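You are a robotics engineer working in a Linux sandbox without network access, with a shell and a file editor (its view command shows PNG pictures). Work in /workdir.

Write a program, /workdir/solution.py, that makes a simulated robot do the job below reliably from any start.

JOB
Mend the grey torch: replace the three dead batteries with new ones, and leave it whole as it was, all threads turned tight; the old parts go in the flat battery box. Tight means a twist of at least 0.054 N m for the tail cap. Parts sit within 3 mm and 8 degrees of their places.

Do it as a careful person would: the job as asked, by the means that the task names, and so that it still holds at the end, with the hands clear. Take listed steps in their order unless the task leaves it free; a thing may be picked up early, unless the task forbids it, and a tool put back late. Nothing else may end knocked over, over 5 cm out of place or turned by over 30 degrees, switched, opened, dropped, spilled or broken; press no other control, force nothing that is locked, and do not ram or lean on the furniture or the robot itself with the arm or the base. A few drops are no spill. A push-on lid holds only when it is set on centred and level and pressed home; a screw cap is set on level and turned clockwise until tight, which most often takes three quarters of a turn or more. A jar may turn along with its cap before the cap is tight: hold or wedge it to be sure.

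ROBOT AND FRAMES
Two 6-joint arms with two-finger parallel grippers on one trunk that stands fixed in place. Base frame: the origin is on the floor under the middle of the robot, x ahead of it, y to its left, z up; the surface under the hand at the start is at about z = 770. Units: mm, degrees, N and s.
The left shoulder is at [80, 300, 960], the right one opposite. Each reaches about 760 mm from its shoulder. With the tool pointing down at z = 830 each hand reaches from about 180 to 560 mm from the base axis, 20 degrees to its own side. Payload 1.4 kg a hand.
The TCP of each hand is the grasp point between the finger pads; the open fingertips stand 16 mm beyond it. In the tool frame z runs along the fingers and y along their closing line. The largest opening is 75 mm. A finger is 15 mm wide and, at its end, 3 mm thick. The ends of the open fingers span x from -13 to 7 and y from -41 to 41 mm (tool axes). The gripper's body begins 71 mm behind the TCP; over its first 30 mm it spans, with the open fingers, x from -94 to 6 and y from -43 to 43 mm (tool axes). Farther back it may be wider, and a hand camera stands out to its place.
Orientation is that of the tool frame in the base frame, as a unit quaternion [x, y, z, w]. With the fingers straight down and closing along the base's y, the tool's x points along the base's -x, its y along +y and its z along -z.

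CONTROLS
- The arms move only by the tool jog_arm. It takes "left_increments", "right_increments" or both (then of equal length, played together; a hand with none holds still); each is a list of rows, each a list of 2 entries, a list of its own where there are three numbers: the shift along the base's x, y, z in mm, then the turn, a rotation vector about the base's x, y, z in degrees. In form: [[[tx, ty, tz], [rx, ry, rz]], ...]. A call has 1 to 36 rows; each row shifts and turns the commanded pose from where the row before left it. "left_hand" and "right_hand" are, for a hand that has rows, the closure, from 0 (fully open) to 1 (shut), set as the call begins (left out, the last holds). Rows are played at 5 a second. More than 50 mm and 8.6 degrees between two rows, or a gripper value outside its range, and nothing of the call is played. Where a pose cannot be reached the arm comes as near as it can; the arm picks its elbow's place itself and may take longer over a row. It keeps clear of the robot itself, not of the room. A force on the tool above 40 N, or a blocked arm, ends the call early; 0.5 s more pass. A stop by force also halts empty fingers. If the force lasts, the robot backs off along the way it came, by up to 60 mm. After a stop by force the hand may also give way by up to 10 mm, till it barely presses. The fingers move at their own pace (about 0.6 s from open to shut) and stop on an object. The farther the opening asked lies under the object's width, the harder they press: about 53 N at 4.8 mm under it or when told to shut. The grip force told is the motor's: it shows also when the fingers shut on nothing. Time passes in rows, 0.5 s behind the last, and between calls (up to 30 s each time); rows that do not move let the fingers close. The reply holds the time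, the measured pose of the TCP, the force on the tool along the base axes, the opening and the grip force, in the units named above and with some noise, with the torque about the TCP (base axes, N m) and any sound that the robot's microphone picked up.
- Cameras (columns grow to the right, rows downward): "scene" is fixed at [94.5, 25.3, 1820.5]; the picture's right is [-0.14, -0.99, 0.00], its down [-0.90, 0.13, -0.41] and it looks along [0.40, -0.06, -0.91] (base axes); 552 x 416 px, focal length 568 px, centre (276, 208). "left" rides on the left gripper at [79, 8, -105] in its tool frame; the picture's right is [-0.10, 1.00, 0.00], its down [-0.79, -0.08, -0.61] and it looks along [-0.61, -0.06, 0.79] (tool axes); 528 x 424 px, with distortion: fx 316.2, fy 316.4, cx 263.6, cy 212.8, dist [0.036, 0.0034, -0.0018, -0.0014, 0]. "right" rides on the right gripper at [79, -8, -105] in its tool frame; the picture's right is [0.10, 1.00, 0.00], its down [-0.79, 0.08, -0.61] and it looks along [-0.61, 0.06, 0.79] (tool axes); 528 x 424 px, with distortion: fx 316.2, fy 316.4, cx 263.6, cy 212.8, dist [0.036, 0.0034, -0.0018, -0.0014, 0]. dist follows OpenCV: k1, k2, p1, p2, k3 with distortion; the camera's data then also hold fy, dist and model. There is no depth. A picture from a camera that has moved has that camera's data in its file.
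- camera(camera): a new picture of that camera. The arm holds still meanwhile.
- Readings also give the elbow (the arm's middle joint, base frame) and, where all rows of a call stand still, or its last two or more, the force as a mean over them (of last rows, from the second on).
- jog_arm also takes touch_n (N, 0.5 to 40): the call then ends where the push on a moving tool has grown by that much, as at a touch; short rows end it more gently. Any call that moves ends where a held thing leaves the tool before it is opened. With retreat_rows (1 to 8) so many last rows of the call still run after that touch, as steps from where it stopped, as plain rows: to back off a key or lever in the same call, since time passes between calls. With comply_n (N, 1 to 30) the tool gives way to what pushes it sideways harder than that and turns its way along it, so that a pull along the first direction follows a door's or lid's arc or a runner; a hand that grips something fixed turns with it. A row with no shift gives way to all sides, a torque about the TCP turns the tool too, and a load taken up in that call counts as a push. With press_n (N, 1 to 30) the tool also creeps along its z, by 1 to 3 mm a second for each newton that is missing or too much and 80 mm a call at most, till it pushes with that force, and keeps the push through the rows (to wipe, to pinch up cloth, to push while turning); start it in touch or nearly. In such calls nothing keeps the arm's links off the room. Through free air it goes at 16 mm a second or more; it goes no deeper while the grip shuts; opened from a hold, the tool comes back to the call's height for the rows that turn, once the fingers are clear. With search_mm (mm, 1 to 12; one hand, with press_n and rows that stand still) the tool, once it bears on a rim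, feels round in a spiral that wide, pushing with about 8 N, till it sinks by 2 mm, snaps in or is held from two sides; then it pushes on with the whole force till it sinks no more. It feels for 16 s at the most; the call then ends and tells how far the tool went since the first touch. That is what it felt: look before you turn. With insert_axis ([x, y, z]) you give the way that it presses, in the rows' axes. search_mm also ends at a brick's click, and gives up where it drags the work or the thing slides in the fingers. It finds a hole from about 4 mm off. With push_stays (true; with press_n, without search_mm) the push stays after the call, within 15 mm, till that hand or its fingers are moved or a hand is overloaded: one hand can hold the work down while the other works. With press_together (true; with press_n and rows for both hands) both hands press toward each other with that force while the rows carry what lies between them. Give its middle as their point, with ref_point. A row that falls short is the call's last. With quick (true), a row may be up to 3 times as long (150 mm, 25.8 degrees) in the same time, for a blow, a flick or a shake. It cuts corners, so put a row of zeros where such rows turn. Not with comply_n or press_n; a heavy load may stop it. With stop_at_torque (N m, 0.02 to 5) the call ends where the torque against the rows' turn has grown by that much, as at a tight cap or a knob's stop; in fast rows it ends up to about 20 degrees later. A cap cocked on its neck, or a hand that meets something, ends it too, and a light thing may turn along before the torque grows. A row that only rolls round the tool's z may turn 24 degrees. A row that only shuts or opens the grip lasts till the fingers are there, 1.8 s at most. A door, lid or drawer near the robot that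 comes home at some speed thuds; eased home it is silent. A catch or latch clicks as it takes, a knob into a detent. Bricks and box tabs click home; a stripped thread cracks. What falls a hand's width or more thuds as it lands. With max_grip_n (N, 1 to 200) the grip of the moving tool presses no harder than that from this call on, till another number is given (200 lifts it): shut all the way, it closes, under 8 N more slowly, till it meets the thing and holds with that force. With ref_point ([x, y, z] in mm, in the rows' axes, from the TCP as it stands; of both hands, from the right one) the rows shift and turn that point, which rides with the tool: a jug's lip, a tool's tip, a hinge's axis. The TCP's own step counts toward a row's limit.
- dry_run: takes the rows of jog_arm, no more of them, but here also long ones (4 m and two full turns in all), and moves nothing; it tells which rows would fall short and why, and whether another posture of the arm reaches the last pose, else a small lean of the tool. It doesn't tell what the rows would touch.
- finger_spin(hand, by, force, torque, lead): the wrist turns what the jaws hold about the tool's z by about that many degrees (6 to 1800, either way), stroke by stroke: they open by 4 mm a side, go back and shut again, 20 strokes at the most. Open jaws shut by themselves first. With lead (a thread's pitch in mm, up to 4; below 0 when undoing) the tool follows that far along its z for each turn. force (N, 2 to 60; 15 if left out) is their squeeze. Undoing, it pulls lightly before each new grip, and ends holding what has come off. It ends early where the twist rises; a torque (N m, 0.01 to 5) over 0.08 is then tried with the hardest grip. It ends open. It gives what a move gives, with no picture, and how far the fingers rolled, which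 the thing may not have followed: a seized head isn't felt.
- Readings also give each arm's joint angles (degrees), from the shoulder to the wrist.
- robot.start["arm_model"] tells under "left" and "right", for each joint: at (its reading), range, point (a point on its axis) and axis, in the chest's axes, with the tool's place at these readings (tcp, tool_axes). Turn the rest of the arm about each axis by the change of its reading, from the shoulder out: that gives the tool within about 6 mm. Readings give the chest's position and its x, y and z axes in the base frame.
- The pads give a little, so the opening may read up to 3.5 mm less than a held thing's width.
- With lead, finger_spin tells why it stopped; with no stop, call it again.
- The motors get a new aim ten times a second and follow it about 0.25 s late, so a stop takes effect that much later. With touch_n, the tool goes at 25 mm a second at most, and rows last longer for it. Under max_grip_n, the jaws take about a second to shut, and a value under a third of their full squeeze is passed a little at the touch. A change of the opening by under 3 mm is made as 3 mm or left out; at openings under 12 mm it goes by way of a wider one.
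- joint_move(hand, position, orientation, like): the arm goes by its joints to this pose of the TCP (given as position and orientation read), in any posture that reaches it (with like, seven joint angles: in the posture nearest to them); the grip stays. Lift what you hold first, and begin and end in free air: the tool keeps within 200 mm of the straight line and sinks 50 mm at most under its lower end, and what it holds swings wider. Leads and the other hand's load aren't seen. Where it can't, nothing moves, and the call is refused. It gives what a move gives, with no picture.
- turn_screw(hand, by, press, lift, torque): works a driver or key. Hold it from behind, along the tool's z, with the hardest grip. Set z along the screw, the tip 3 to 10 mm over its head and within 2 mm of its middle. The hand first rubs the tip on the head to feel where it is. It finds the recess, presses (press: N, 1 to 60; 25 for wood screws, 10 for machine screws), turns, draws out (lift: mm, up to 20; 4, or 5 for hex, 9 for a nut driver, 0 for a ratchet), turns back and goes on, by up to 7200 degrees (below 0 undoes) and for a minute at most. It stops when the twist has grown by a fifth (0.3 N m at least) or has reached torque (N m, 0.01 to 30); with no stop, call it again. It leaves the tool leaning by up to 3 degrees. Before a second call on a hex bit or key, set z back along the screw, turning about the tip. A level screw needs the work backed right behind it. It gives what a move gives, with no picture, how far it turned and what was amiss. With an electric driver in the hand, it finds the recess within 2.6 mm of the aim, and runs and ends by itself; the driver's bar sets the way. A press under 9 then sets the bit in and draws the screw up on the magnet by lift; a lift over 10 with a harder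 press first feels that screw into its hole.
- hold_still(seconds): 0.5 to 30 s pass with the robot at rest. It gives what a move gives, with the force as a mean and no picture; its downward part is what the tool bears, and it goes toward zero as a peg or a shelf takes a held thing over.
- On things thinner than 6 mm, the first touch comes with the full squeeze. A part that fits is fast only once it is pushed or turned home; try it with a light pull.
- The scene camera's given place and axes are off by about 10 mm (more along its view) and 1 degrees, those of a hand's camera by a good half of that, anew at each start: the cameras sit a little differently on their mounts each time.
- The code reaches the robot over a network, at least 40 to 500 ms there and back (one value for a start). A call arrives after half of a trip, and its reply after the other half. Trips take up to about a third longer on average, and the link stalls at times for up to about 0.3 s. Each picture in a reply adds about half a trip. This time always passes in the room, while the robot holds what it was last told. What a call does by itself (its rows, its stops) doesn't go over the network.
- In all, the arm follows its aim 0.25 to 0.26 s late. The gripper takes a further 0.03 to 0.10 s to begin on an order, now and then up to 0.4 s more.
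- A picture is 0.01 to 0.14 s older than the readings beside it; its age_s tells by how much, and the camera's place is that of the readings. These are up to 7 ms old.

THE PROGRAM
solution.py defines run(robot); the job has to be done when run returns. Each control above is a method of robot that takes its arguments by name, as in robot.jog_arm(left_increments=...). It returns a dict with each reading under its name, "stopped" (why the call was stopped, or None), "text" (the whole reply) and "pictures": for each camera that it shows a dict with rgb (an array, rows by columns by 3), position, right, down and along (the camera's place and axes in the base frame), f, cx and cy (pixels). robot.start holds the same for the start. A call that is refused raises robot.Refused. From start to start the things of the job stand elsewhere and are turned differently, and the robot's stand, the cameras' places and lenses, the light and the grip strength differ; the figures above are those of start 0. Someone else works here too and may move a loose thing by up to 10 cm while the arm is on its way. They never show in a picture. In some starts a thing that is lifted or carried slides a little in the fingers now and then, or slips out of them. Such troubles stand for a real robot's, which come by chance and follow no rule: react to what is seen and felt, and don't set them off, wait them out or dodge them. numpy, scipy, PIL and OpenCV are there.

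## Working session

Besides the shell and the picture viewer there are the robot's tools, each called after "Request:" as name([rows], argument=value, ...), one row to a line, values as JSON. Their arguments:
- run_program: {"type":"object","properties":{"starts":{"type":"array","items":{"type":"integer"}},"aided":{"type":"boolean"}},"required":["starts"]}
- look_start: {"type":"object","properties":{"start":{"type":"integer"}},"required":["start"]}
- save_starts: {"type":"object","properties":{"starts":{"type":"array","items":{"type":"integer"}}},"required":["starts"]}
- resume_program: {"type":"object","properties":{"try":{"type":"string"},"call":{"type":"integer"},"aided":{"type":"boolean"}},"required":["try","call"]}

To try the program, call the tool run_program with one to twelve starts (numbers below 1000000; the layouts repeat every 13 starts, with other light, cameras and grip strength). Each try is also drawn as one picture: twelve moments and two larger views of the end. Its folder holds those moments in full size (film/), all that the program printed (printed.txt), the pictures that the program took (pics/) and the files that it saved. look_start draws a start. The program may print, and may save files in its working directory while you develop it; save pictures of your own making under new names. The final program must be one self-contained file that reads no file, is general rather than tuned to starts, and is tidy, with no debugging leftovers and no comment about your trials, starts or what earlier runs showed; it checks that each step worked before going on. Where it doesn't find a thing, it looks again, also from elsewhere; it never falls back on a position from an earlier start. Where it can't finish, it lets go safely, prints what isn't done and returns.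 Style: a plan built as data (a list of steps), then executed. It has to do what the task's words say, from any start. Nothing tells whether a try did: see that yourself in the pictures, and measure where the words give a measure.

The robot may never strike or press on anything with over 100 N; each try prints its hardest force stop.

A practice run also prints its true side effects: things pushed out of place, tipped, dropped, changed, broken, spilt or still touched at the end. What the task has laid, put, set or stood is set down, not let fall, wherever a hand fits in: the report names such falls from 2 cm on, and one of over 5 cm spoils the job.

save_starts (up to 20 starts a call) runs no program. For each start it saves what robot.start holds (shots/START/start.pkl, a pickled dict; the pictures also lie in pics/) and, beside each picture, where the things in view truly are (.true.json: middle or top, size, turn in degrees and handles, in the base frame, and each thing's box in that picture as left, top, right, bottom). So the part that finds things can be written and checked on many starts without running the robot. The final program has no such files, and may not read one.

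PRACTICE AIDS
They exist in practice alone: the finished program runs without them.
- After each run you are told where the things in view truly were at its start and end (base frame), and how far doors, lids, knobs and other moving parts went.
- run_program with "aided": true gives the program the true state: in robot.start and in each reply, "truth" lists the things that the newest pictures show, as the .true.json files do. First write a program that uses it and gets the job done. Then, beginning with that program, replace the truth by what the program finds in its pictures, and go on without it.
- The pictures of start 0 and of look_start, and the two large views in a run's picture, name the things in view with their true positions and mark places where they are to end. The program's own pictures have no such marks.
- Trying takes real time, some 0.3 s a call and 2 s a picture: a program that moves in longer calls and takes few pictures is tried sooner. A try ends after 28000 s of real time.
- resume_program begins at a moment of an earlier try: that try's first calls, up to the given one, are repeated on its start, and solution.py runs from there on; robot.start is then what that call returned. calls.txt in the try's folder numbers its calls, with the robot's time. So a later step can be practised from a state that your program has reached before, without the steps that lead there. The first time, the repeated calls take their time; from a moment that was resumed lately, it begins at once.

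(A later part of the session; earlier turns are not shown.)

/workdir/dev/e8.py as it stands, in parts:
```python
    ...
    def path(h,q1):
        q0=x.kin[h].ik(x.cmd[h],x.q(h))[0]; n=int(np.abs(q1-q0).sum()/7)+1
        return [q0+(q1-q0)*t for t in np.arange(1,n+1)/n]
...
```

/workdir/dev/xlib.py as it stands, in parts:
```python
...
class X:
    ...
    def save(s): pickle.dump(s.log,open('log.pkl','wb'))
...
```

Request:
run_program(starts=[100,101,102,103,104,105,106,107,108,109])

```text
start 100: the program ran to its end; ended at 2038 s after 1184 calls; force stops 0; side effects: none; picture: runs/053_start100/film.png
truly, at the start (base frame, mm): torch middle [437.0, -102.0, 822.0], turned -75.0 degrees; new white battery middle [355.0, 121.0, 798.0], turned 145.0 degrees; new white battery middle [351.0, 76.0, 798.0], turned 145.0 degrees; new white battery middle [348.0, 31.0, 798.0], turned 145.0 degrees; tail cap middle [437.0, -102.0, 867.0], turned -75.0 degrees; small gear middle [365.0, -305.0, 788.0], turned -90.0 degrees; storage cell middle [355.0, -253.0, 789.0], turned -90.0 degrees; dynamo middle [365.0, -370.0, 791.0], turned -90.0 degrees; flat alkaline battery middle [510.0, -355.0, 800.0], turned -139.0 degrees; flat alkaline battery middle [510.0, -355.0, 789.0], turned 64.0 degrees; flat battery box middle [509.0, -355.0, 791.0], turned -89.0 degrees; storage cell middle [275.0, -253.0, 789.0], turned -90.0 degrees; flat zinc carbon battery middle [510.0, -355.0, 779.0], turned -120.0 degrees; drive gear middle [260.0, -305.0, 792.0], turned -90.0 degrees; middle gear middle [260.0, -370.0, 786.0], turned -90.0 degrees; grey torch button middle [437.0, -102.0, 875.0], slid to -0.0 (shut 0.0, open 2.0)
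truly, at the end (base frame, mm): torch middle [436.0, -101.0, 822.0], turned -66.0 degrees; tail cap middle [436.0, -101.0, 867.0], turned 116.0 degrees; dead battery middle [503.0, -387.0, 779.0], turned 5.0 degrees; dead battery middle [497.0, -329.0, 779.0], turned -173.0 degrees; dead battery middle [534.0, -375.0, 779.0], turned -87.0 degrees; flat battery box top [509.0, -355.0, 773.0], turned -89.0 degrees; drive gear middle [260.0, -305.0, 792.0], turned -90.0 degrees; storage cell middle [275.0, -253.0, 789.0], turned -90.0 degrees; middle gear middle [260.0, -370.0, 786.0], turned -90.0 degrees; small gear middle [365.0, -305.0, 788.0], turned -90.0 degrees; storage cell middle [355.0, -253.0, 789.0], turned -90.0 degrees; dynamo middle [365.0, -370.0, 791.0], turned -90.0 degrees; upper case middle [255.0, -505.0, 792.0], turned -90.0 degrees; assembly board middle [305.0, -505.0, 779.0], turned -90.0 degrees; lower case middle [365.0, -505.0, 796.0], turned -90.0 degrees; flat alkaline battery middle [510.0, -355.0, 800.0], turned -139.0 degrees
truly, parts that move: grey torch button slides from 0 (shut) to 2 (open) mm: -0 at the start, -0 to -0 on the way, -0 at the end; grey torch zoom head slides from 0 (shut) to 14 (open) mm: 0 at the start, 0 to 0.4 on the way, 0.4 at the end; grey torch carrier third contact spring slides from 0 (shut) to 3 (open) mm: 1.2 at the start, -0 to 2.2 on the way, 1.2 at the end; grey torch carrier second contact spring slides from 0 (shut) to 3 (open) mm: 1.2 at the start, -0 to 2.2 on the way, 1.2 at the end; grey torch carrier first contact spring slides from 0 (shut) to 3 (open) mm: 1.4 at the start, -0 to 1.8 on the way, 1.2 at the end; test key slides from 0 (shut) to 2 (open) mm: -0 at the start, -0 to -0 on the way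, -0 at the end; tester contact spring slides from 0 (shut) to 3 (open) mm: -0 at the start, -0 to -0 on the way, -0 at the end
pull out dead cell 3: stopped in row 5 (left hand): the held thing left the tool; the commanded pose is now the measured one
The tail cap stops at a twist of 0.31 N m.
The torch is mended, and its dead cells are in the flat battery box.

start 101: the program ran to its end; ended at 2034 s after 1214 calls; force stops 0; side effects: none; picture: runs/053_start101/film.png
truly, at the start (base frame, mm): torch middle [355.0, 210.0, 822.0], turned -110.0 degrees; new white battery middle [420.0, 257.0, 798.0], turned 177.0 degrees; new white battery middle [440.0, 217.0, 798.0], turned 177.0 degrees; new white battery middle [461.0, 177.0, 798.0], turned 177.0 degrees; tail cap middle [355.0, 210.0, 867.0], turned -110.0 degrees; grey torch button middle [355.0, 210.0, 875.0], slid to -0.0 (shut 0.0, open 2.0); upper case middle [355.0, -355.0, 792.0], turned -90.0 degrees; assembly board middle [405.0, -355.0, 779.0], turned -90.0 degrees; lower case middle [465.0, -355.0, 796.0], turned -90.0 degrees; middle gear middle [360.0, -220.0, 786.0], turned -90.0 degrees; grey torch zoom head middle [355.0, 210.0, 786.0], slid to 0.0 (shut 0.0, open 14.0); battery stand middle [457.0, 225.0, 781.0], turned -63.0 degrees; dynamo middle [465.0, -220.0, 791.0], turned -90.0 degrees; drive gear middle [360.0, -155.0, 792.0], turned -90.0 degrees; small gear middle [465.0, -155.0, 788.0], turned -90.0 degrees; lamp board middle [465.0, -490.0, 794.0], turned -90.0 degrees
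truly, at the end (base frame, mm): torch middle [357.0, 212.0, 822.0], turned 139.0 degrees; tail cap middle [357.0, 212.0, 867.0], turned -19.0 degrees; dead battery middle [613.0, -210.0, 779.0], turned -82.0 degrees; flat battery box top [584.0, -192.0, 773.0], turned -82.0 degrees; grey torch button middle [357.0, 212.0, 875.0], slid to -0.0 (shut 0.0, open 2.0); upper case middle [355.0, -355.0, 792.0], turned -90.0 degrees; grey torch zoom head middle [357.0, 212.0, 786.0], slid to 0.5 (shut 0.0, open 14.0); middle gear middle [360.0, -220.0, 786.0], turned -90.0 degrees; assembly board middle [405.0, -355.0, 779.0], turned -90.0 degrees; lower case middle [465.0, -355.0, 796.0], turned -90.0 degrees; drive gear middle [360.0, -155.0, 792.0], turned -90.0 degrees; battery stand middle [458.0, 224.0, 781.0], turned -63.0 degrees; dynamo middle [465.0, -220.0, 791.0], turned -90.0 degrees; winding crank middle [355.0, -522.0, 790.0], turned -90.0 degrees; storage cell middle [375.0, -103.0, 789.0], turned -90.0 degrees; lamp board middle [465.0, -490.0, 794.0], turned -90.0 degrees
truly, parts that move: grey torch button slides from 0 (shut) to 2 (open) mm: -0 at the start, -0 to -0 on the way, -0 at the end; grey torch zoom head slides from 0 (shut) to 14 (open) mm: 0 at the start, 0 to 0.5 on the way, 0.5 at the end; grey torch carrier first contact spring slides from 0 (shut) to 3 (open) mm: 1.2 at the start, -0 to 2.3 on the way, 1.2 at the end; grey torch carrier second contact spring slides from 0 (shut) to 3 (open) mm: 1.2 at the start, -0 to 1.8 on the way, 1.2 at the end; grey torch carrier third contact spring slides from 0 (shut) to 3 (open) mm: 1.2 at the start, -0 to 1.9 on the way, 1.2 at the end; test key slides from 0 (shut) to 2 (open) mm: -0 at the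 start, -0 to -0 on the way, -0 at the end; tester contact spring slides from 0 (shut) to 3 (open) mm: -0 at the start, -0 to -0 on the way, -0 at the end
take the torch: stopped in row 17 (left hand): the held thing left the tool; the commanded pose is now the measured one
take the torch: there is no room or reach to pick up the torch
The tail cap stops at a twist of 0.24 N m.
The torch is mended, and its dead cells are in the flat battery box.

start 102: the program ran to its end; ended at 2066 s after 1176 calls; force stops 0; side effects: none; picture: runs/053_start102/film.png
truly, at the start (base frame, mm): torch middle [263.0, 151.0, 822.0], turned -61.0 degrees; new white battery middle [371.0, 320.0, 798.0], turned 150.0 degrees; new white battery middle [372.0, 275.0, 798.0], turned 150.0 degrees; new white battery middle [372.0, 230.0, 798.0], turned 150.0 degrees; tail cap middle [263.0, 151.0, 867.0], turned -61.0 degrees; lower case middle [365.0, -305.0, 796.0], turned -90.0 degrees; battery stand middle [390.0, 275.0, 781.0], turned -90.0 degrees; test battery box middle [492.0, -280.0, 791.0], turned -95.0 degrees; untested alkaline battery middle [492.0, -306.0, 779.0], turned 17.0 degrees; assembly board middle [305.0, -305.0, 779.0], turned -90.0 degrees; untested alkaline battery middle [489.0, -267.0, 779.0], turned 157.0 degrees; untested alkaline battery middle [500.0, -245.0, 779.0], turned -3.0 degrees; lamp board middle [365.0, -440.0, 794.0], turned -90.0 degrees; upper case middle [255.0, -305.0, 792.0], turned -90.0 degrees; dynamo middle [365.0, -170.0, 791.0], turned -90.0 degrees; rechargeable battery middle [528.0, -391.0, 779.0], turned -38.0 degrees
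truly, at the end (base frame, mm): battery carrier middle [293.0, 99.0, 782.0], turned 91.0 degrees; torch middle [289.0, 23.0, 786.0], turned -103.0 degrees; new white battery middle [292.0, 105.0, 785.0], turned -179.0 degrees; new white battery middle [292.0, 100.0, 775.0], turned -179.0 degrees; new white battery middle [295.0, 93.0, 784.0], turned 1.0 degrees; tail cap middle [309.0, 416.0, 779.0], turned 163.0 degrees; dead battery middle [295.0, 192.0, 775.0], turned 53.0 degrees; dead battery middle [387.0, 39.0, 775.0], turned 1.0 degrees; dead battery middle [374.0, 146.0, 775.0], turned 179.0 degrees; flat battery box top [505.0, -161.0, 773.0], turned -85.0 degrees; upper case middle [255.0, -305.0, 792.0], turned -90.0 degrees; assembly board middle [305.0, -305.0, 779.0], turned -90.0 degrees; lower case middle [365.0, -305.0, 796.0], turned -90.0 degrees; lamp board middle [365.0, -440.0, 794.0], turned -90.0 degrees; battery stand middle [394.0, 273.0, 781.0], turned -89.0 degrees; winding crank middle [255.0, -472.0, 790.0], turned -90.0 degrees
truly, parts that move: grey torch button slides from 0 (shut) to 2 (open) mm: -0 at the start, -0 to -0 on the way, -0 at the end; grey torch zoom head slides from 0 (shut) to 14 (open) mm: 0 at the start, 0 to 0.2 on the way, 0.2 at the end; grey torch carrier first contact spring slides from 0 (shut) to 3 (open) mm: 1.1 at the start, -0 to 2.1 on the way, 1.2 at the end; grey torch carrier second contact spring slides from 0 (shut) to 3 (open) mm: 1.2 at the start, -0 to 1.7 on the way, 1.2 at the end; grey torch carrier third contact spring slides from 0 (shut) to 3 (open) mm: 1.2 at the start, -0 to 2.3 on the way, 1.5 at the end
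put the carrier back: the carrier does not go into the torch
put the carrier back: the left hand does not get to the carrier
put the carrier back: the left hand does not get to the carrier
put the carrier back: the left hand does not get to the carrier
put the carrier back: the left hand does not get to the carrier
put the carrier back: the left hand does not get to the carrier
put the carrier back: the left hand does not get to the carrier
put the carrier back: the left hand does not get to the carrier
put the carrier back: the left hand does not get to the carrier
Not done: put the carrier back; screw the tail cap tight; free the right hand; find the flat battery box; box dead cell 1; box dead cell 2; box dead cell 3; stand the torch up in its place; take the hands clear

start 103: the program ran to its end; ended at 1775 s after 1129 calls; force stops 0; side effects: none; picture: runs/053_start103/film.png
truly, at the start (base frame, mm): torch middle [395.0, -94.0, 822.0], turned -40.0 degrees; new white battery middle [349.0, 178.0, 798.0], turned 145.0 degrees; tail cap middle [395.0, -94.0, 867.0], turned -40.0 degrees; flat battery box top [514.0, -301.0, 773.0], turned -74.0 degrees; dynamo middle [365.0, -320.0, 791.0], turned -90.0 degrees; small gear middle [365.0, -255.0, 788.0], turned -90.0 degrees; storage cell middle [355.0, -203.0, 789.0], turned -90.0 degrees; flat alkaline battery middle [515.0, -302.0, 800.0], turned -124.0 degrees; flat alkaline battery middle [514.0, -301.0, 789.0], turned 79.0 degrees; flat battery box middle [514.0, -301.0, 791.0], turned -74.0 degrees; flat zinc carbon battery middle [514.0, -301.0, 779.0], turned -105.0 degrees; middle gear middle [260.0, -320.0, 786.0], turned -90.0 degrees; drive gear middle [260.0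, -255.0, 792.0], turned -90.0 degrees; lower case middle [365.0, -455.0, 796.0], turned -90.0 degrees; untested alkaline battery middle [489.0, -417.0, 779.0], turned 157.0 degrees; test battery box middle [492.0, -430.0, 791.0], turned -95.0 degrees
truly, at the end (base frame, mm): torch middle [395.0, -94.0, 822.0], turned 50.0 degrees; tail cap middle [395.0, -94.0, 867.0], turned -95.0 degrees; dead battery middle [547.0, -316.0, 779.0], turned 103.0 degrees; dead battery middle [504.0, -274.0, 779.0], turned 34.0 degrees; dead battery middle [520.0, -340.0, 779.0], turned 12.0 degrees; flat battery box top [518.0, -302.0, 773.0], turned -73.0 degrees; middle gear middle [260.0, -320.0, 786.0], turned -90.0 degrees; drive gear middle [260.0, -255.0, 792.0], turned -90.0 degrees; dynamo middle [365.0, -320.0, 791.0], turned -90.0 degrees; storage cell middle [275.0, -203.0, 789.0], turned -90.0 degrees; small gear middle [365.0, -255.0, 788.0], turned -90.0 degrees; upper case middle [255.0, -455.0, 792.0], turned -90.0 degrees; storage cell middle [355.0, -203.0, 789.0], turned -90.0 degrees; assembly board middle [305.0, -455.0, 779.0], turned -90.0 degrees; lower case middle [365.0, -455.0, 796.0], turned -90.0 degrees; grey torch button middle [395.0, -94.0, 875.0], slid to -0.0 (shut 0.0, open 2.0)
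truly, parts that move: grey torch button slides from 0 (shut) to 2 (open) mm: -0 at the start, -0 to -0 on the way, -0 at the end; grey torch zoom head slides from 0 (shut) to 14 (open) mm: 0 at the start, 0 to 0.4 on the way, 0.4 at the end; grey torch carrier second contact spring slides from 0 (shut) to 3 (open) mm: 1.2 at the start, -0 to 2 on the way, 1.4 at the end; grey torch carrier third contact spring slides from 0 (shut) to 3 (open) mm: 1.5 at the start, -0 to 2 on the way, 1.2 at the end; grey torch carrier first contact spring slides from 0 (shut) to 3 (open) mm: 1.6 at the start, -0 to 2.3 on the way, 1.2 at the end; tester contact spring slides from 0 (shut) to 3 (open) mm: -0 at the start, -0 to -0 on the way, -0 at the end; test key slides from 0 (shut) to 2 (open) mm: -0 at the start, -0 to -0 on the way, -0 at the end
The tail cap stops at a twist of 0.29 N m.
The torch is mended, and its dead cells are in the flat battery box.

start 104: the program ran to its end; ended at 2284 s after 1296 calls; force stops 0; side effects: none; picture: runs/053_start104/film.png
truly, at the start (base frame, mm): torch middle [439.0, -51.0, 822.0], turned -120.0 degrees; new white battery middle [485.0, 164.0, 798.0], turned 160.0 degrees; new white battery middle [493.0, 120.0, 798.0], turned 160.0 degrees; new white battery middle [501.0, 76.0, 798.0], turned 160.0 degrees; tail cap middle [439.0, -51.0, 867.0], turned -120.0 degrees; flat battery box top [659.0, -355.0, 773.0], turned -75.0 degrees; drive gear middle [410.0, -305.0, 792.0], turned -90.0 degrees; storage cell middle [425.0, -253.0, 789.0], turned -90.0 degrees; middle gear middle [410.0, -370.0, 786.0], turned -90.0 degrees; storage cell middle [505.0, -253.0, 789.0], turned -90.0 degrees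; small gear middle [515.0, -305.0, 788.0], turned -90.0 degrees; dynamo middle [515.0, -370.0, 791.0], turned -90.0 degrees; upper case middle [405.0, -505.0, 792.0], turned -90.0 degrees; battery stand middle [511.0, 123.0, 781.0], turned -80.0 degrees; assembly board middle [455.0, -505.0, 779.0], turned -90.0 degrees; lower case middle [515.0, -505.0, 796.0], turned -90.0 degrees
truly, at the end (base frame, mm): torch middle [440.0, -50.0, 822.0], turned 96.0 degrees; tail cap middle [440.0, -50.0, 867.0], turned -29.0 degrees; flat battery box top [657.0, -356.0, 773.0], turned -73.0 degrees; drive gear middle [410.0, -305.0, 792.0], turned -90.0 degrees; middle gear middle [410.0, -370.0, 786.0], turned -90.0 degrees; storage cell middle [425.0, -253.0, 789.0], turned -90.0 degrees; upper case middle [405.0, -505.0, 792.0], turned -90.0 degrees; storage cell middle [505.0, -253.0, 789.0], turned -90.0 degrees; small gear middle [515.0, -305.0, 788.0], turned -90.0 degrees; dynamo middle [515.0, -370.0, 791.0], turned -90.0 degrees; assembly board middle [455.0, -505.0, 779.0], turned -90.0 degrees; grey torch button middle [440.0, -50.0, 875.0], slid to -0.0 (shut 0.0, open 2.0); lower case middle [515.0, -505.0, 796.0], turned -90.0 degrees; battery stand middle [511.0, 123.0, 781.0], turned -79.0 degrees; grey torch zoom head middle [440.0, -50.0, 786.0], slid to 0.4 (shut 0.0, open 14.0); flat battery box middle [657.0, -356.0, 791.0], turned -73.0 degrees
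truly, parts that move: grey torch zoom head slides from 0 (shut) to 14 (open) mm: 0 at the start, 0 to 0.6 on the way, 0.4 at the end; grey torch button slides from 0 (shut) to 2 (open) mm: -0 at the start, -0 to -0 on the way, -0 at the end; grey torch carrier first contact spring slides from 0 (shut) to 3 (open) mm: 1.2 at the start, -0 to 1.8 on the way, 1.2 at the end; grey torch carrier second contact spring slides from 0 (shut) to 3 (open) mm: 1.6 at the start, -0 to 2 on the way, 1.2 at the end; grey torch carrier third contact spring slides from 0 (shut) to 3 (open) mm: 1.5 at the start, -0 to 1.9 on the way, 1.5 at the end; test key slides from 0 (shut) to 2 (open) mm: -0 at the start, -0 to -0 on the way, -0 at the end; tester contact spring slides from 0 (shut) to 3 (open) mm: -0 at the start, -0 to -0 on the way, -0 at the end
pull out dead cell 3: stopped in row 5 (left hand): the held thing left the tool; the commanded pose is now the measured one
The tail cap stops at a twist of 0.28 N m.
box dead cell 1: the dead cell is not where it should be
box dead cell 2: the right hand got no proper hold of the dead cell
box dead cell 3: the dead cell is not where it should be
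box dead cell 3: there is no room or reach to pick up the dead cell
The torch is mended, and its dead cells are in the flat battery box.

start 105: the program ran to its end; ended at 1814 s after 1106 calls; force stops 0; side effects: none; picture: runs/053_start105/film.png
truly, at the start (base frame, mm): torch middle [342.0, 147.0, 822.0], turned -41.0 degrees; new white battery middle [408.0, 299.0, 798.0], turned 150.0 degrees; new white battery middle [409.0, 254.0, 798.0], turned 150.0 degrees; new white battery middle [410.0, 209.0, 798.0], turned 150.0 degrees; tail cap middle [342.0, 147.0, 867.0], turned -41.0 degrees; flat battery box top [557.0, -197.0, 773.0], turned -70.0 degrees; lower case middle [415.0, -355.0, 796.0], turned -90.0 degrees; battery stand middle [427.0, 254.0, 781.0], turned -89.0 degrees; assembly board middle [355.0, -355.0, 779.0], turned -90.0 degrees; dynamo middle [415.0, -220.0, 791.0], turned -90.0 degrees; upper case middle [305.0, -355.0, 792.0], turned -90.0 degrees; middle gear middle [310.0, -220.0, 786.0], turned -90.0 degrees; untested alkaline battery middle [539.0, -317.0, 779.0], turned 157.0 degrees; test battery box middle [542.0, -330.0, 791.0], turned -95.0 degrees; small gear middle [415.0, -155.0, 788.0], turned -90.0 degrees; untested alkaline battery middle [550.0, -295.0, 779.0], turned -3.0 degrees
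truly, at the end (base frame, mm): torch middle [345.0, 146.0, 822.0], turned 87.0 degrees; tail cap middle [345.0, 146.0, 867.0], turned -47.0 degrees; dead battery middle [589.0, -207.0, 779.0], turned 119.0 degrees; dead battery middle [565.0, -230.0, 779.0], turned 18.0 degrees; flat battery box top [557.0, -197.0, 773.0], turned -70.0 degrees; upper case middle [305.0, -355.0, 792.0], turned -90.0 degrees; assembly board middle [355.0, -355.0, 779.0], turned -90.0 degrees; middle gear middle [310.0, -220.0, 786.0], turned -90.0 degrees; grey torch button middle [345.0, 146.0, 875.0], slid to -0.0 (shut 0.0, open 2.0); lower case middle [415.0, -355.0, 796.0], turned -90.0 degrees; dynamo middle [415.0, -220.0, 791.0], turned -90.0 degrees; battery stand middle [428.0, 254.0, 781.0], turned -89.0 degrees; drive gear middle [310.0, -155.0, 792.0], turned -90.0 degrees; grey torch zoom head middle [345.0, 146.0, 786.0], slid to 0.4 (shut 0.0, open 14.0); small gear middle [415.0, -155.0, 788.0], turned -90.0 degrees; lamp board middle [415.0, -490.0, 794.0], turned -90.0 degrees
truly, parts that move: grey torch zoom head slides from 0 (shut) to 14 (open) mm: 0 at the start, 0 to 0.4 on the way, 0.4 at the end; grey torch button slides from 0 (shut) to 2 (open) mm: -0 at the start, -0 to -0 on the way, -0 at the end; grey torch carrier first contact spring slides from 0 (shut) to 3 (open) mm: 1.1 at the start, -0 to 2.1 on the way, 1.2 at the end; grey torch carrier second contact spring slides from 0 (shut) to 3 (open) mm: 1.2 at the start, -0 to 2.2 on the way, 1.6 at the end; grey torch carrier third contact spring slides from 0 (shut) to 3 (open) mm: 1.2 at the start, -0 to 2.1 on the way, 1.2 at the end; test key slides from 0 (shut) to 2 (open) mm: -0 at the start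, -0 to -0 on the way, -0 at the end; tester contact spring slides from 0 (shut) to 3 (open) mm: -0 at the start, -0 to -0 on the way, -0 at the end
The tail cap stops at a twist of 0.34 N m.
The torch is mended, and its dead cells are in the flat battery box.

start 106: the program ran to its end; ended at 2204 s after 1253 calls; force stops 0; side effects: none; picture: runs/053_start106/film.png
truly, at the start (base frame, mm): torch middle [351.0, 87.0, 822.0], turned -59.0 degrees; new white battery middle [325.0, 300.0, 798.0], turned 153.0 degrees; new white battery middle [328.0, 255.0, 798.0], turned 153.0 degrees; new white battery middle [330.0, 210.0, 798.0], turned 153.0 degrees; tail cap middle [351.0, 87.0, 867.0], turned -59.0 degrees; lower case middle [365.0, -355.0, 796.0], turned -90.0 degrees; battery stand middle [346.0, 256.0, 781.0], turned -87.0 degrees; dynamo middle [365.0, -220.0, 791.0], turned -90.0 degrees; untested alkaline battery middle [489.0, -317.0, 779.0], turned 157.0 degrees; test battery box middle [492.0, -330.0, 791.0], turned -95.0 degrees; untested alkaline battery middle [500.0, -295.0, 779.0], turned -3.0 degrees; untested alkaline battery middle [492.0, -356.0, 779.0], turned 17.0 degrees; assembly board middle [305.0, -355.0, 779.0], turned -90.0 degrees; small gear middle [365.0, -155.0, 788.0], turned -90.0 degrees; flat battery box middle [498.0, -178.0, 791.0], turned -59.0 degrees; rechargeable battery middle [528.0, -441.0, 779.0], turned -38.0 degrees
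truly, at the end (base frame, mm): torch middle [352.0, 87.0, 822.0], turned 160.0 degrees; tail cap middle [352.0, 87.0, 867.0], turned -9.0 degrees; dead battery middle [528.0, -184.0, 779.0], turned -55.0 degrees; dead battery middle [513.0, -215.0, 779.0], turned -150.0 degrees; dead battery middle [477.0, -150.0, 779.0], turned 40.0 degrees; upper case middle [255.0, -355.0, 792.0], turned -90.0 degrees; assembly board middle [305.0, -355.0, 779.0], turned -90.0 degrees; lower case middle [365.0, -355.0, 796.0], turned -90.0 degrees; battery stand middle [347.0, 256.0, 781.0], turned -87.0 degrees; middle gear middle [260.0, -220.0, 786.0], turned -90.0 degrees; dynamo middle [365.0, -220.0, 791.0], turned -90.0 degrees; drive gear middle [260.0, -155.0, 792.0], turned -90.0 degrees; small gear middle [365.0, -155.0, 788.0], turned -90.0 degrees; lamp board middle [365.0, -490.0, 794.0], turned -90.0 degrees; grey torch button middle [352.0, 87.0, 875.0], slid to -0.0 (shut 0.0, open 2.0); test battery box middle [492.0, -330.0, 791.0], turned -95.0 degrees
truly, parts that move: grey torch button slides from 0 (shut) to 2 (open) mm: -0 at the start, -0 to -0 on the way, -0 at the end; grey torch zoom head slides from 0 (shut) to 14 (open) mm: 0 at the start, 0 to 0.4 on the way, 0.4 at the end; grey torch carrier first contact spring slides from 0 (shut) to 3 (open) mm: 1.2 at the start, -0 to 2.2 on the way, 1.4 at the end; grey torch carrier second contact spring slides from 0 (shut) to 3 (open) mm: 1.2 at the start, -0 to 1.8 on the way, 1.1 at the end; grey torch carrier third contact spring slides from 0 (shut) to 3 (open) mm: 1.2 at the start, -0 to 2.3 on the way, 1.2 at the end; test key slides from 0 (shut) to 2 (open) mm: -0 at the start, -0 to -0 on the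 way, -0 at the end; tester contact spring slides from 0 (shut) to 3 (open) mm: -0 at the start, -0 to -0 on the way, -0 at the end
pull out dead cell 1: the left hand got no proper hold of the dead cell
put the carrier back: the torch is not where it should be
put the carrier back: there is no room or reach to pick up the torch
The tail cap stops at a twist of 0.32 N m.
The torch is mended, and its dead cells are in the flat battery box.

start 107: the program ran to its end; ended at 2339 s after 1135 calls; force stops 0; side effects: none; picture: runs/053_start107/film.png
truly, at the start (base frame, mm): torch middle [316.0, 228.0, 822.0], turned -39.0 degrees; new white battery middle [387.0, 355.0, 798.0], turned 149.0 degrees; new white battery middle [386.0, 310.0, 798.0], turned 149.0 degrees; new white battery middle [386.0, 265.0, 798.0], turned 149.0 degrees; tail cap middle [316.0, 228.0, 867.0], turned -39.0 degrees; lower case middle [415.0, -305.0, 796.0], turned -90.0 degrees; battery stand middle [404.0, 310.0, 781.0], turned -91.0 degrees; grey torch button middle [316.0, 228.0, 875.0], slid to -0.0 (shut 0.0, open 2.0); assembly board middle [355.0, -305.0, 779.0], turned -90.0 degrees; upper case middle [305.0, -305.0, 792.0], turned -90.0 degrees; grey torch zoom head middle [316.0, 228.0, 786.0], slid to 0.0 (shut 0.0, open 14.0); dynamo middle [415.0, -170.0, 791.0], turned -90.0 degrees; lamp board middle [415.0, -440.0, 794.0], turned -90.0 degrees; test battery box middle [542.0, -280.0, 791.0], turned -95.0 degrees; untested alkaline battery middle [542.0, -306.0, 779.0], turned 17.0 degrees; untested alkaline battery middle [539.0, -267.0, 779.0], turned 157.0 degrees
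truly, at the end (base frame, mm): torch middle [316.0, 230.0, 822.0], turned 103.0 degrees; tail cap middle [316.0, 230.0, 867.0], turned -109.0 degrees; flat battery box top [556.0, -125.0, 773.0], turned -77.0 degrees; grey torch button middle [316.0, 230.0, 875.0], slid to -0.0 (shut 0.0, open 2.0); upper case middle [305.0, -305.0, 792.0], turned -90.0 degrees; assembly board middle [355.0, -305.0, 779.0], turned -90.0 degrees; grey torch zoom head middle [316.0, 230.0, 786.0], slid to 0.4 (shut 0.0, open 14.0); battery stand middle [406.0, 311.0, 781.0], turned -91.0 degrees; lower case middle [415.0, -305.0, 796.0], turned -90.0 degrees; lamp board middle [415.0, -440.0, 794.0], turned -90.0 degrees; winding crank middle [305.0, -472.0, 790.0], turned -90.0 degrees; middle gear middle [310.0, -170.0, 786.0], turned -90.0 degrees; dynamo middle [415.0, -170.0, 791.0], turned -90.0 degrees; front lens middle [415.0, -500.0, 794.0], turned -90.0 degrees; drive gear middle [310.0, -105.0, 792.0], turned -90.0 degrees; test battery box middle [542.0, -280.0, 791.0], turned -95.0 degrees
truly, parts that move: grey torch button slides from 0 (shut) to 2 (open) mm: -0 at the start, -0 to -0 on the way, -0 at the end; grey torch zoom head slides from 0 (shut) to 14 (open) mm: 0 at the start, 0 to 0.4 on the way, 0.4 at the end; grey torch carrier first contact spring slides from 0 (shut) to 3 (open) mm: 1.2 at the start, -0 to 2.1 on the way, 1.2 at the end; grey torch carrier second contact spring slides from 0 (shut) to 3 (open) mm: 1.2 at the start, -0 to 2.1 on the way, 1.5 at the end; grey torch carrier third contact spring slides from 0 (shut) to 3 (open) mm: 1.2 at the start, -0 to 2 on the way, 1.2 at the end; test key slides from 0 (shut) to 2 (open) mm: -0 at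 the start, -0 to -0 on the way, -0 at the end; tester contact spring slides from 0 (shut) to 3 (open) mm: -0 at the start, -0 to -0 on the way, -0 at the end
screw the tail cap tight: the tail cap has slid off the torch's mouth
The tail cap stops at a twist of 0.23 N m.
The torch is mended, and its dead cells are in the flat battery box.

start 108: the program ran to its end; ended at 1926 s after 1231 calls; force stops 0; side effects: none; picture: runs/053_start108/film.png
truly, at the start (base frame, mm): torch middle [440.0, -116.0, 822.0], turned -138.0 degrees; new white battery middle [399.0, 213.0, 798.0], turned 160.0 degrees; new white battery middle [407.0, 169.0, 798.0], turned 160.0 degrees; new white battery middle [415.0, 125.0, 798.0], turned 160.0 degrees; tail cap middle [440.0, -116.0, 867.0], turned -138.0 degrees; flat battery box top [533.0, -304.0, 773.0], turned -76.0 degrees; dynamo middle [415.0, -320.0, 791.0], turned -90.0 degrees; small gear middle [415.0, -255.0, 788.0], turned -90.0 degrees; middle gear middle [310.0, -320.0, 786.0], turned -90.0 degrees; storage cell middle [405.0, -203.0, 789.0], turned -90.0 degrees; drive gear middle [310.0, -255.0, 792.0], turned -90.0 degrees; storage cell middle [325.0, -203.0, 789.0], turned -90.0 degrees; flat alkaline battery middle [533.0, -304.0, 800.0], turned -126.0 degrees; flat alkaline battery middle [533.0, -304.0, 789.0], turned 77.0 degrees; battery stand middle [425.0, 172.0, 781.0], turned -80.0 degrees; flat battery box middle [533.0, -304.0, 791.0], turned -76.0 degrees
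truly, at the end (base frame, mm): torch middle [444.0, -112.0, 822.0], turned -16.0 degrees; tail cap middle [444.0, -112.0, 867.0], turned -171.0 degrees; dead battery middle [537.0, -338.0, 779.0], turned 18.0 degrees; dead battery middle [566.0, -318.0, 779.0], turned -76.0 degrees; dead battery middle [521.0, -280.0, 779.0], turned -149.0 degrees; flat battery box top [532.0, -304.0, 773.0], turned -76.0 degrees; middle gear middle [310.0, -320.0, 786.0], turned -90.0 degrees; drive gear middle [310.0, -255.0, 792.0], turned -90.0 degrees; upper case middle [305.0, -455.0, 792.0], turned -90.0 degrees; dynamo middle [415.0, -320.0, 791.0], turned -90.0 degrees; storage cell middle [325.0, -203.0, 789.0], turned -90.0 degrees; small gear middle [415.0, -255.0, 788.0], turned -90.0 degrees; assembly board middle [355.0, -455.0, 779.0], turned -90.0 degrees; storage cell middle [405.0, -203.0, 789.0], turned -90.0 degrees; lower case middle [415.0, -455.0, 796.0], turned -90.0 degrees; battery stand middle [426.0, 170.0, 781.0], turned -77.0 degrees
truly, parts that move: grey torch button slides from 0 (shut) to 2 (open) mm: -0 at the start, -0 to -0 on the way, -0 at the end; grey torch zoom head slides from 0 (shut) to 14 (open) mm: 0 at the start, 0 to 0.4 on the way, 0.4 at the end; grey torch carrier third contact spring slides from 0 (shut) to 3 (open) mm: 1.2 at the start, -0 to 1.9 on the way, 1.5 at the end; grey torch carrier first contact spring slides from 0 (shut) to 3 (open) mm: 1.5 at the start, -0 to 2.2 on the way, 1.2 at the end; grey torch carrier second contact spring slides from 0 (shut) to 3 (open) mm: 1.5 at the start, -0 to 2.2 on the way, 1.2 at the end; tester contact spring slides from 0 (shut) to 3 (open) mm: -0 at the start, -0 to -0 on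 the way, -0 at the end
The tail cap stops at a twist of 0.27 N m.
The torch is mended, and its dead cells are in the flat battery box.

start 109: the program ran to its end; ended at 2130 s after 1125 calls; force stops 0; side effects: none; picture: runs/053_start109/film.png
truly, at the start (base frame, mm): torch middle [366.0, 173.0, 822.0], turned -62.0 degrees; new white battery middle [423.0, 131.0, 798.0], turned 154.0 degrees; new white battery middle [426.0, 86.0, 798.0], turned 154.0 degrees; new white battery middle [429.0, 41.0, 798.0], turned 154.0 degrees; tail cap middle [366.0, 173.0, 867.0], turned -62.0 degrees; flat battery box top [597.0, -340.0, 773.0], turned -89.0 degrees; drive gear middle [360.0, -305.0, 792.0], turned -90.0 degrees; storage cell middle [375.0, -253.0, 789.0], turned -90.0 degrees; small gear middle [465.0, -305.0, 788.0], turned -90.0 degrees; storage cell middle [455.0, -253.0, 789.0], turned -90.0 degrees; middle gear middle [360.0, -370.0, 786.0], turned -90.0 degrees; dynamo middle [465.0, -370.0, 791.0], turned -90.0 degrees; grey torch zoom head middle [366.0, 173.0, 786.0], slid to 0.0 (shut 0.0, open 14.0); flat alkaline battery middle [598.0, -340.0, 800.0], turned -139.0 degrees; upper case middle [355.0, -505.0, 792.0], turned -90.0 degrees; flat alkaline battery middle [598.0, -340.0, 789.0], turned 64.0 degrees
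truly, at the end (base frame, mm): torch middle [366.0, 176.0, 822.0], turned 45.0 degrees; tail cap middle [366.0, 176.0, 867.0], turned -139.0 degrees; dead battery middle [625.0, -361.0, 779.0], turned 93.0 degrees; dead battery middle [588.0, -305.0, 779.0], turned 13.0 degrees; dead battery middle [592.0, -378.0, 779.0], turned -2.0 degrees; flat battery box top [597.0, -340.0, 773.0], turned -89.0 degrees; grey torch button middle [366.0, 176.0, 875.0], slid to -0.0 (shut 0.0, open 2.0); drive gear middle [360.0, -305.0, 792.0], turned -90.0 degrees; middle gear middle [360.0, -370.0, 786.0], turned -90.0 degrees; storage cell middle [375.0, -253.0, 789.0], turned -90.0 degrees; grey torch zoom head middle [366.0, 176.0, 786.0], slid to 0.4 (shut 0.0, open 14.0); storage cell middle [455.0, -253.0, 789.0], turned -90.0 degrees; small gear middle [465.0, -305.0, 788.0], turned -90.0 degrees; dynamo middle [465.0, -370.0, 791.0], turned -90.0 degrees; upper case middle [355.0, -505.0, 792.0], turned -90.0 degrees; assembly board middle [405.0, -505.0, 779.0], turned -90.0 degrees
truly, parts that move: grey torch zoom head slides from 0 (shut) to 14 (open) mm: 0 at the start, 0 to 0.4 on the way, 0.4 at the end; grey torch button slides from 0 (shut) to 2 (open) mm: -0 at the start, -0 to -0 on the way, -0 at the end; grey torch carrier first contact spring slides from 0 (shut) to 3 (open) mm: 1.2 at the start, -0 to 2.1 on the way, 1.3 at the end; grey torch carrier second contact spring slides from 0 (shut) to 3 (open) mm: 1.2 at the start, -0 to 2.1 on the way, 1.5 at the end; grey torch carrier third contact spring slides from 0 (shut) to 3 (open) mm: 1.2 at the start, -0 to 2.1 on the way, 1.2 at the end; test key slides from 0 (shut) to 2 (open) mm: -0 at the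 start, -0 to -0 on the way, -0 at the end
pull out dead cell 3: stopped in row 5 (left hand): the held thing left the tool; the commanded pose is now the measured one
The tail cap stops at a twist of 0.29 N m.
The torch is mended, and its dead cells are in the flat battery box.
```

```bash
cd /workdir
for s in 101 102 104 105 107; do echo == $s; ls runs/053_start$s; ls runs/053_start$s/film | tr '\n' ' '; echo; ls runs/053_start$s/pics | grep png | tail -25 | tr '\n' ' '; echo; done
```

```text
== 101
calls.txt
film
film.png
pics
printed.txt
solution.py
00_0s.png 01_63s.png 02_111s.png 03_201s.png 04_315s.png 05_502s.png 06_694s.png 07_963s.png 08_1193s.png 09_1471s.png 10_1719s.png 11_2034s.png 
856_left.png 860_left.png 864_left.png 865_right.png 892_right.png 903_right.png 907_right.png 910_left.png 912_left.png 916_left.png 925_right.png 928_right.png 930_right.png 937_left.png 943_right.png 945_left.png 948_left.png 952_left.png 953_right.png 977_right.png 985_right.png 987_left.png 990_left.png 993_left.png 995_left.png 
== 102
calls.txt
film
film.png
pics
printed.txt
solution.py
00_0s.png 01_62s.png 02_123s.png 03_183s.png 04_294s.png 05_468s.png 06_727s.png 07_948s.png 08_1167s.png 09_1365s.png 10_1680s.png 11_2066s.png 
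789_left.png 792_left.png 793_right.png 820_right.png 839_right.png 845_right.png 848_left.png 852_left.png 856_left.png 869_right.png 872_right.png 875_right.png 880_left.png 884_right.png 886_left.png 893_left.png 894_left.png 895_right.png 934_left.png 948_left.png 955_left.png 959_left.png 970_left.png 988_left.png 993_left.png 
== 104
calls.txt
film
film.png
pics
printed.txt
solution.py
00_0s.png 01_68s.png 02_129s.png 03_218s.png 04_343s.png 05_531s.png 06_811s.png 07_997s.png 08_1235s.png 09_1529s.png 10_1886s.png 11_2284s.png 
858_left.png 860_left.png 861_right.png 888_right.png 901_right.png 904_right.png 907_left.png 909_left.png 911_left.png 924_right.png 927_right.png 931_right.png 934_left.png 941_right.png 943_left.png 948_left.png 950_left.png 951_right.png 974_right.png 977_left.png 982_left.png 984_left.png 994_right.png 995_left.png 997_left.png 
== 105
calls.txt
film
film.png
pics
printed.txt
solution.py
00_0s.png 01_63s.png 02_110s.png 03_201s.png 04_280s.png 05_437s.png 06_604s.png 07_878s.png 08_1025s.png 09_1261s.png 10_1480s.png 11_1814s.png 
819_left.png 831_right.png 833_right.png 835_right.png 842_left.png 849_right.png 851_left.png 856_left.png 857_left.png 858_right.png 881_right.png 884_left.png 886_left.png 888_left.png 903_right.png 904_left.png 907_left.png 911_left.png 914_left.png 915_right.png 953_right.png 957_left.png 961_left.png 978_left.png 993_left.png 
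== 107
calls.txt
film
film.png
pics
printed.txt
solution.py
00_0s.png 01_59s.png 02_121s.png 03_206s.png 04_325s.png 05_526s.png 06_864s.png 07_1066s.png 08_1323s.png 09_1629s.png 10_2003s.png 11_2339s.png 
836_right.png 838_right.png 840_right.png 846_left.png 852_right.png 854_left.png 859_left.png 862_left.png 863_right.png 887_right.png 890_left.png 893_left.png 896_left.png 904_right.png 905_left.png 907_left.png 911_left.png 914_left.png 915_right.png 954_right.png 955_left.png 957_left.png 960_left.png 962_left.png 963_right.png 
```

View /workdir/runs/053_start104/film.png

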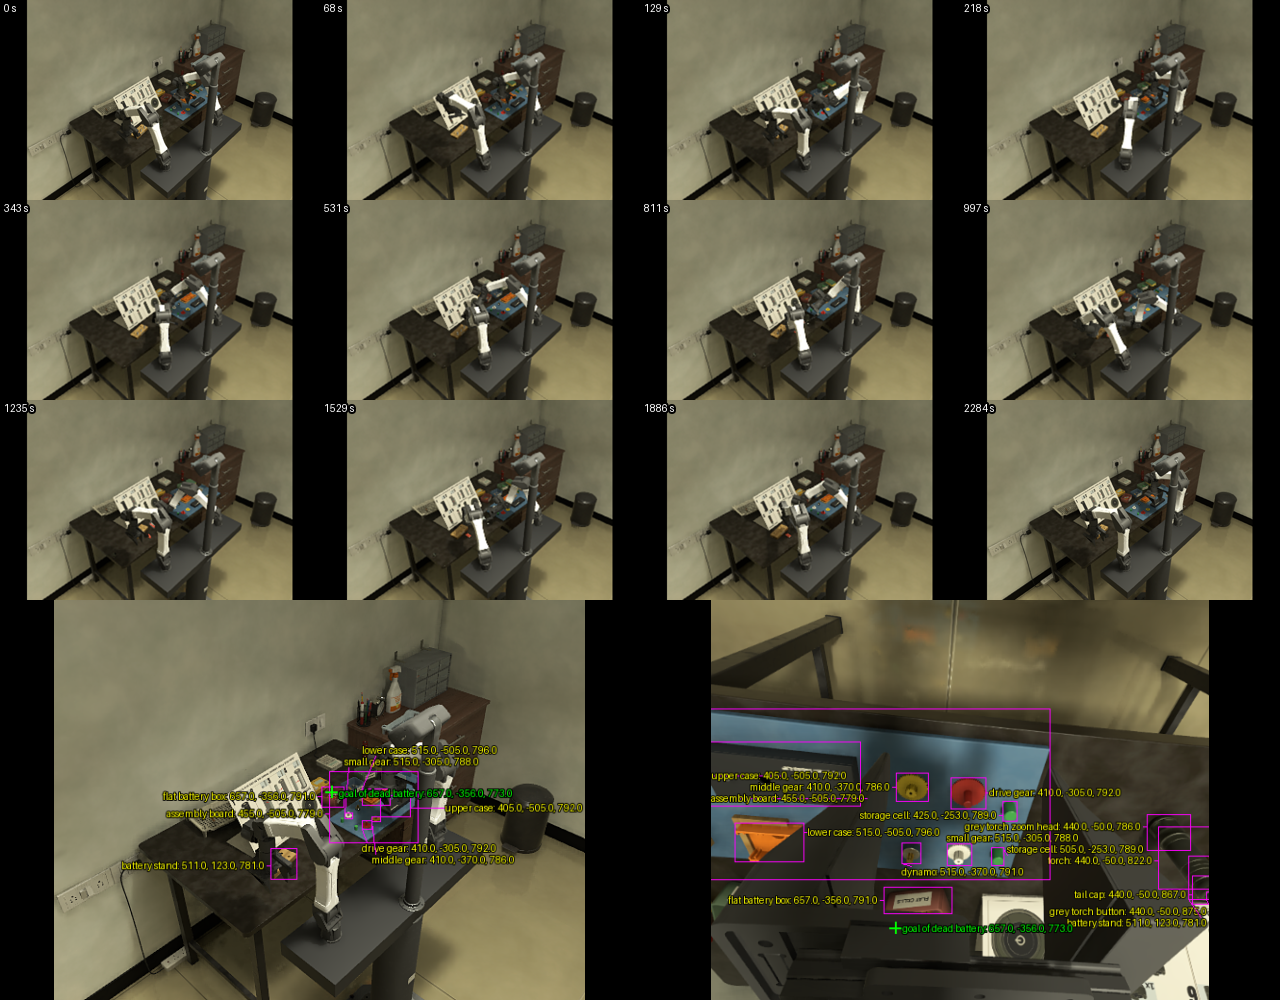

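```bash
cd /workdir && for s in 101 104 105 107; do echo == $s; ls runs/053_start$s/pics | grep 'right.png' | sort -n | tail -16 | tr '\n' ' '; echo; done
cat > dev/last.py <<'EOF'
import sys, glob, os
from PIL import Image, ImageDraw
run, side, n, skip, cols = sys.argv[1], sys.argv[2], int(sys.argv[3]), int(sys.argv[4]), int(sys.argv[5])
fs = sorted(glob.glob(f'/workdir/runs/{run}/pics/*_{side}.png'), key=lambda f: int(os.path.basename(f).split('_')[0]))
fs = fs[len(fs)-n-skip:len(fs)-skip]
w, h = 1584//cols, int(1584//cols*424/528)
im = Image.new('RGB', (w*cols, h*((len(fs)+cols-1)//cols)))
for i, f in enumerate(fs):
    p = Image.open(f).convert('RGB').resize((w, h)); ImageDraw.Draw(p).text((4, 4), os.path.basename(f), fill=(255,255,0))
    im.paste(p, (i%cols*w, i//cols*h))
im.save('/workdir/v/a.png')
EOF
python3 dev/last.py 053_start104 right 20 0 5
```

```text
== 101
1173_right.png 1186_right.png 1188_right.png 1192_right.png 1204_right.png 1208_right.png 1210_right.png 1215_right.png 1217_right.png 1219_right.png 1230_right.png 1233_right.png 1235_right.png 1239_right.png 1241_right.png 1244_right.png 
== 104
1245_right.png 1259_right.png 1266_right.png 1268_right.png 1270_right.png 1280_right.png 1283_right.png 1285_right.png 1297_right.png 1306_right.png 1314_right.png 1317_right.png 1320_right.png 1324_right.png 1326_right.png 1328_right.png 
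== 105
1069_right.png 1072_right.png 1074_right.png 1076_right.png 1088_right.png 1092_right.png 1095_right.png 1101_right.png 1103_right.png 1106_right.png 1116_right.png 1126_right.png 1128_right.png 1137_right.png 1139_right.png 1141_right.png 
== 107
1110_right.png 1116_right.png 1118_right.png 1122_right.png 1134_right.png 1137_right.png 1139_right.png 1145_right.png 1147_right.png 1150_right.png 1160_right.png 1163_right.png 1166_right.png 1170_right.png 1172_right.png 1177_right.png 
```

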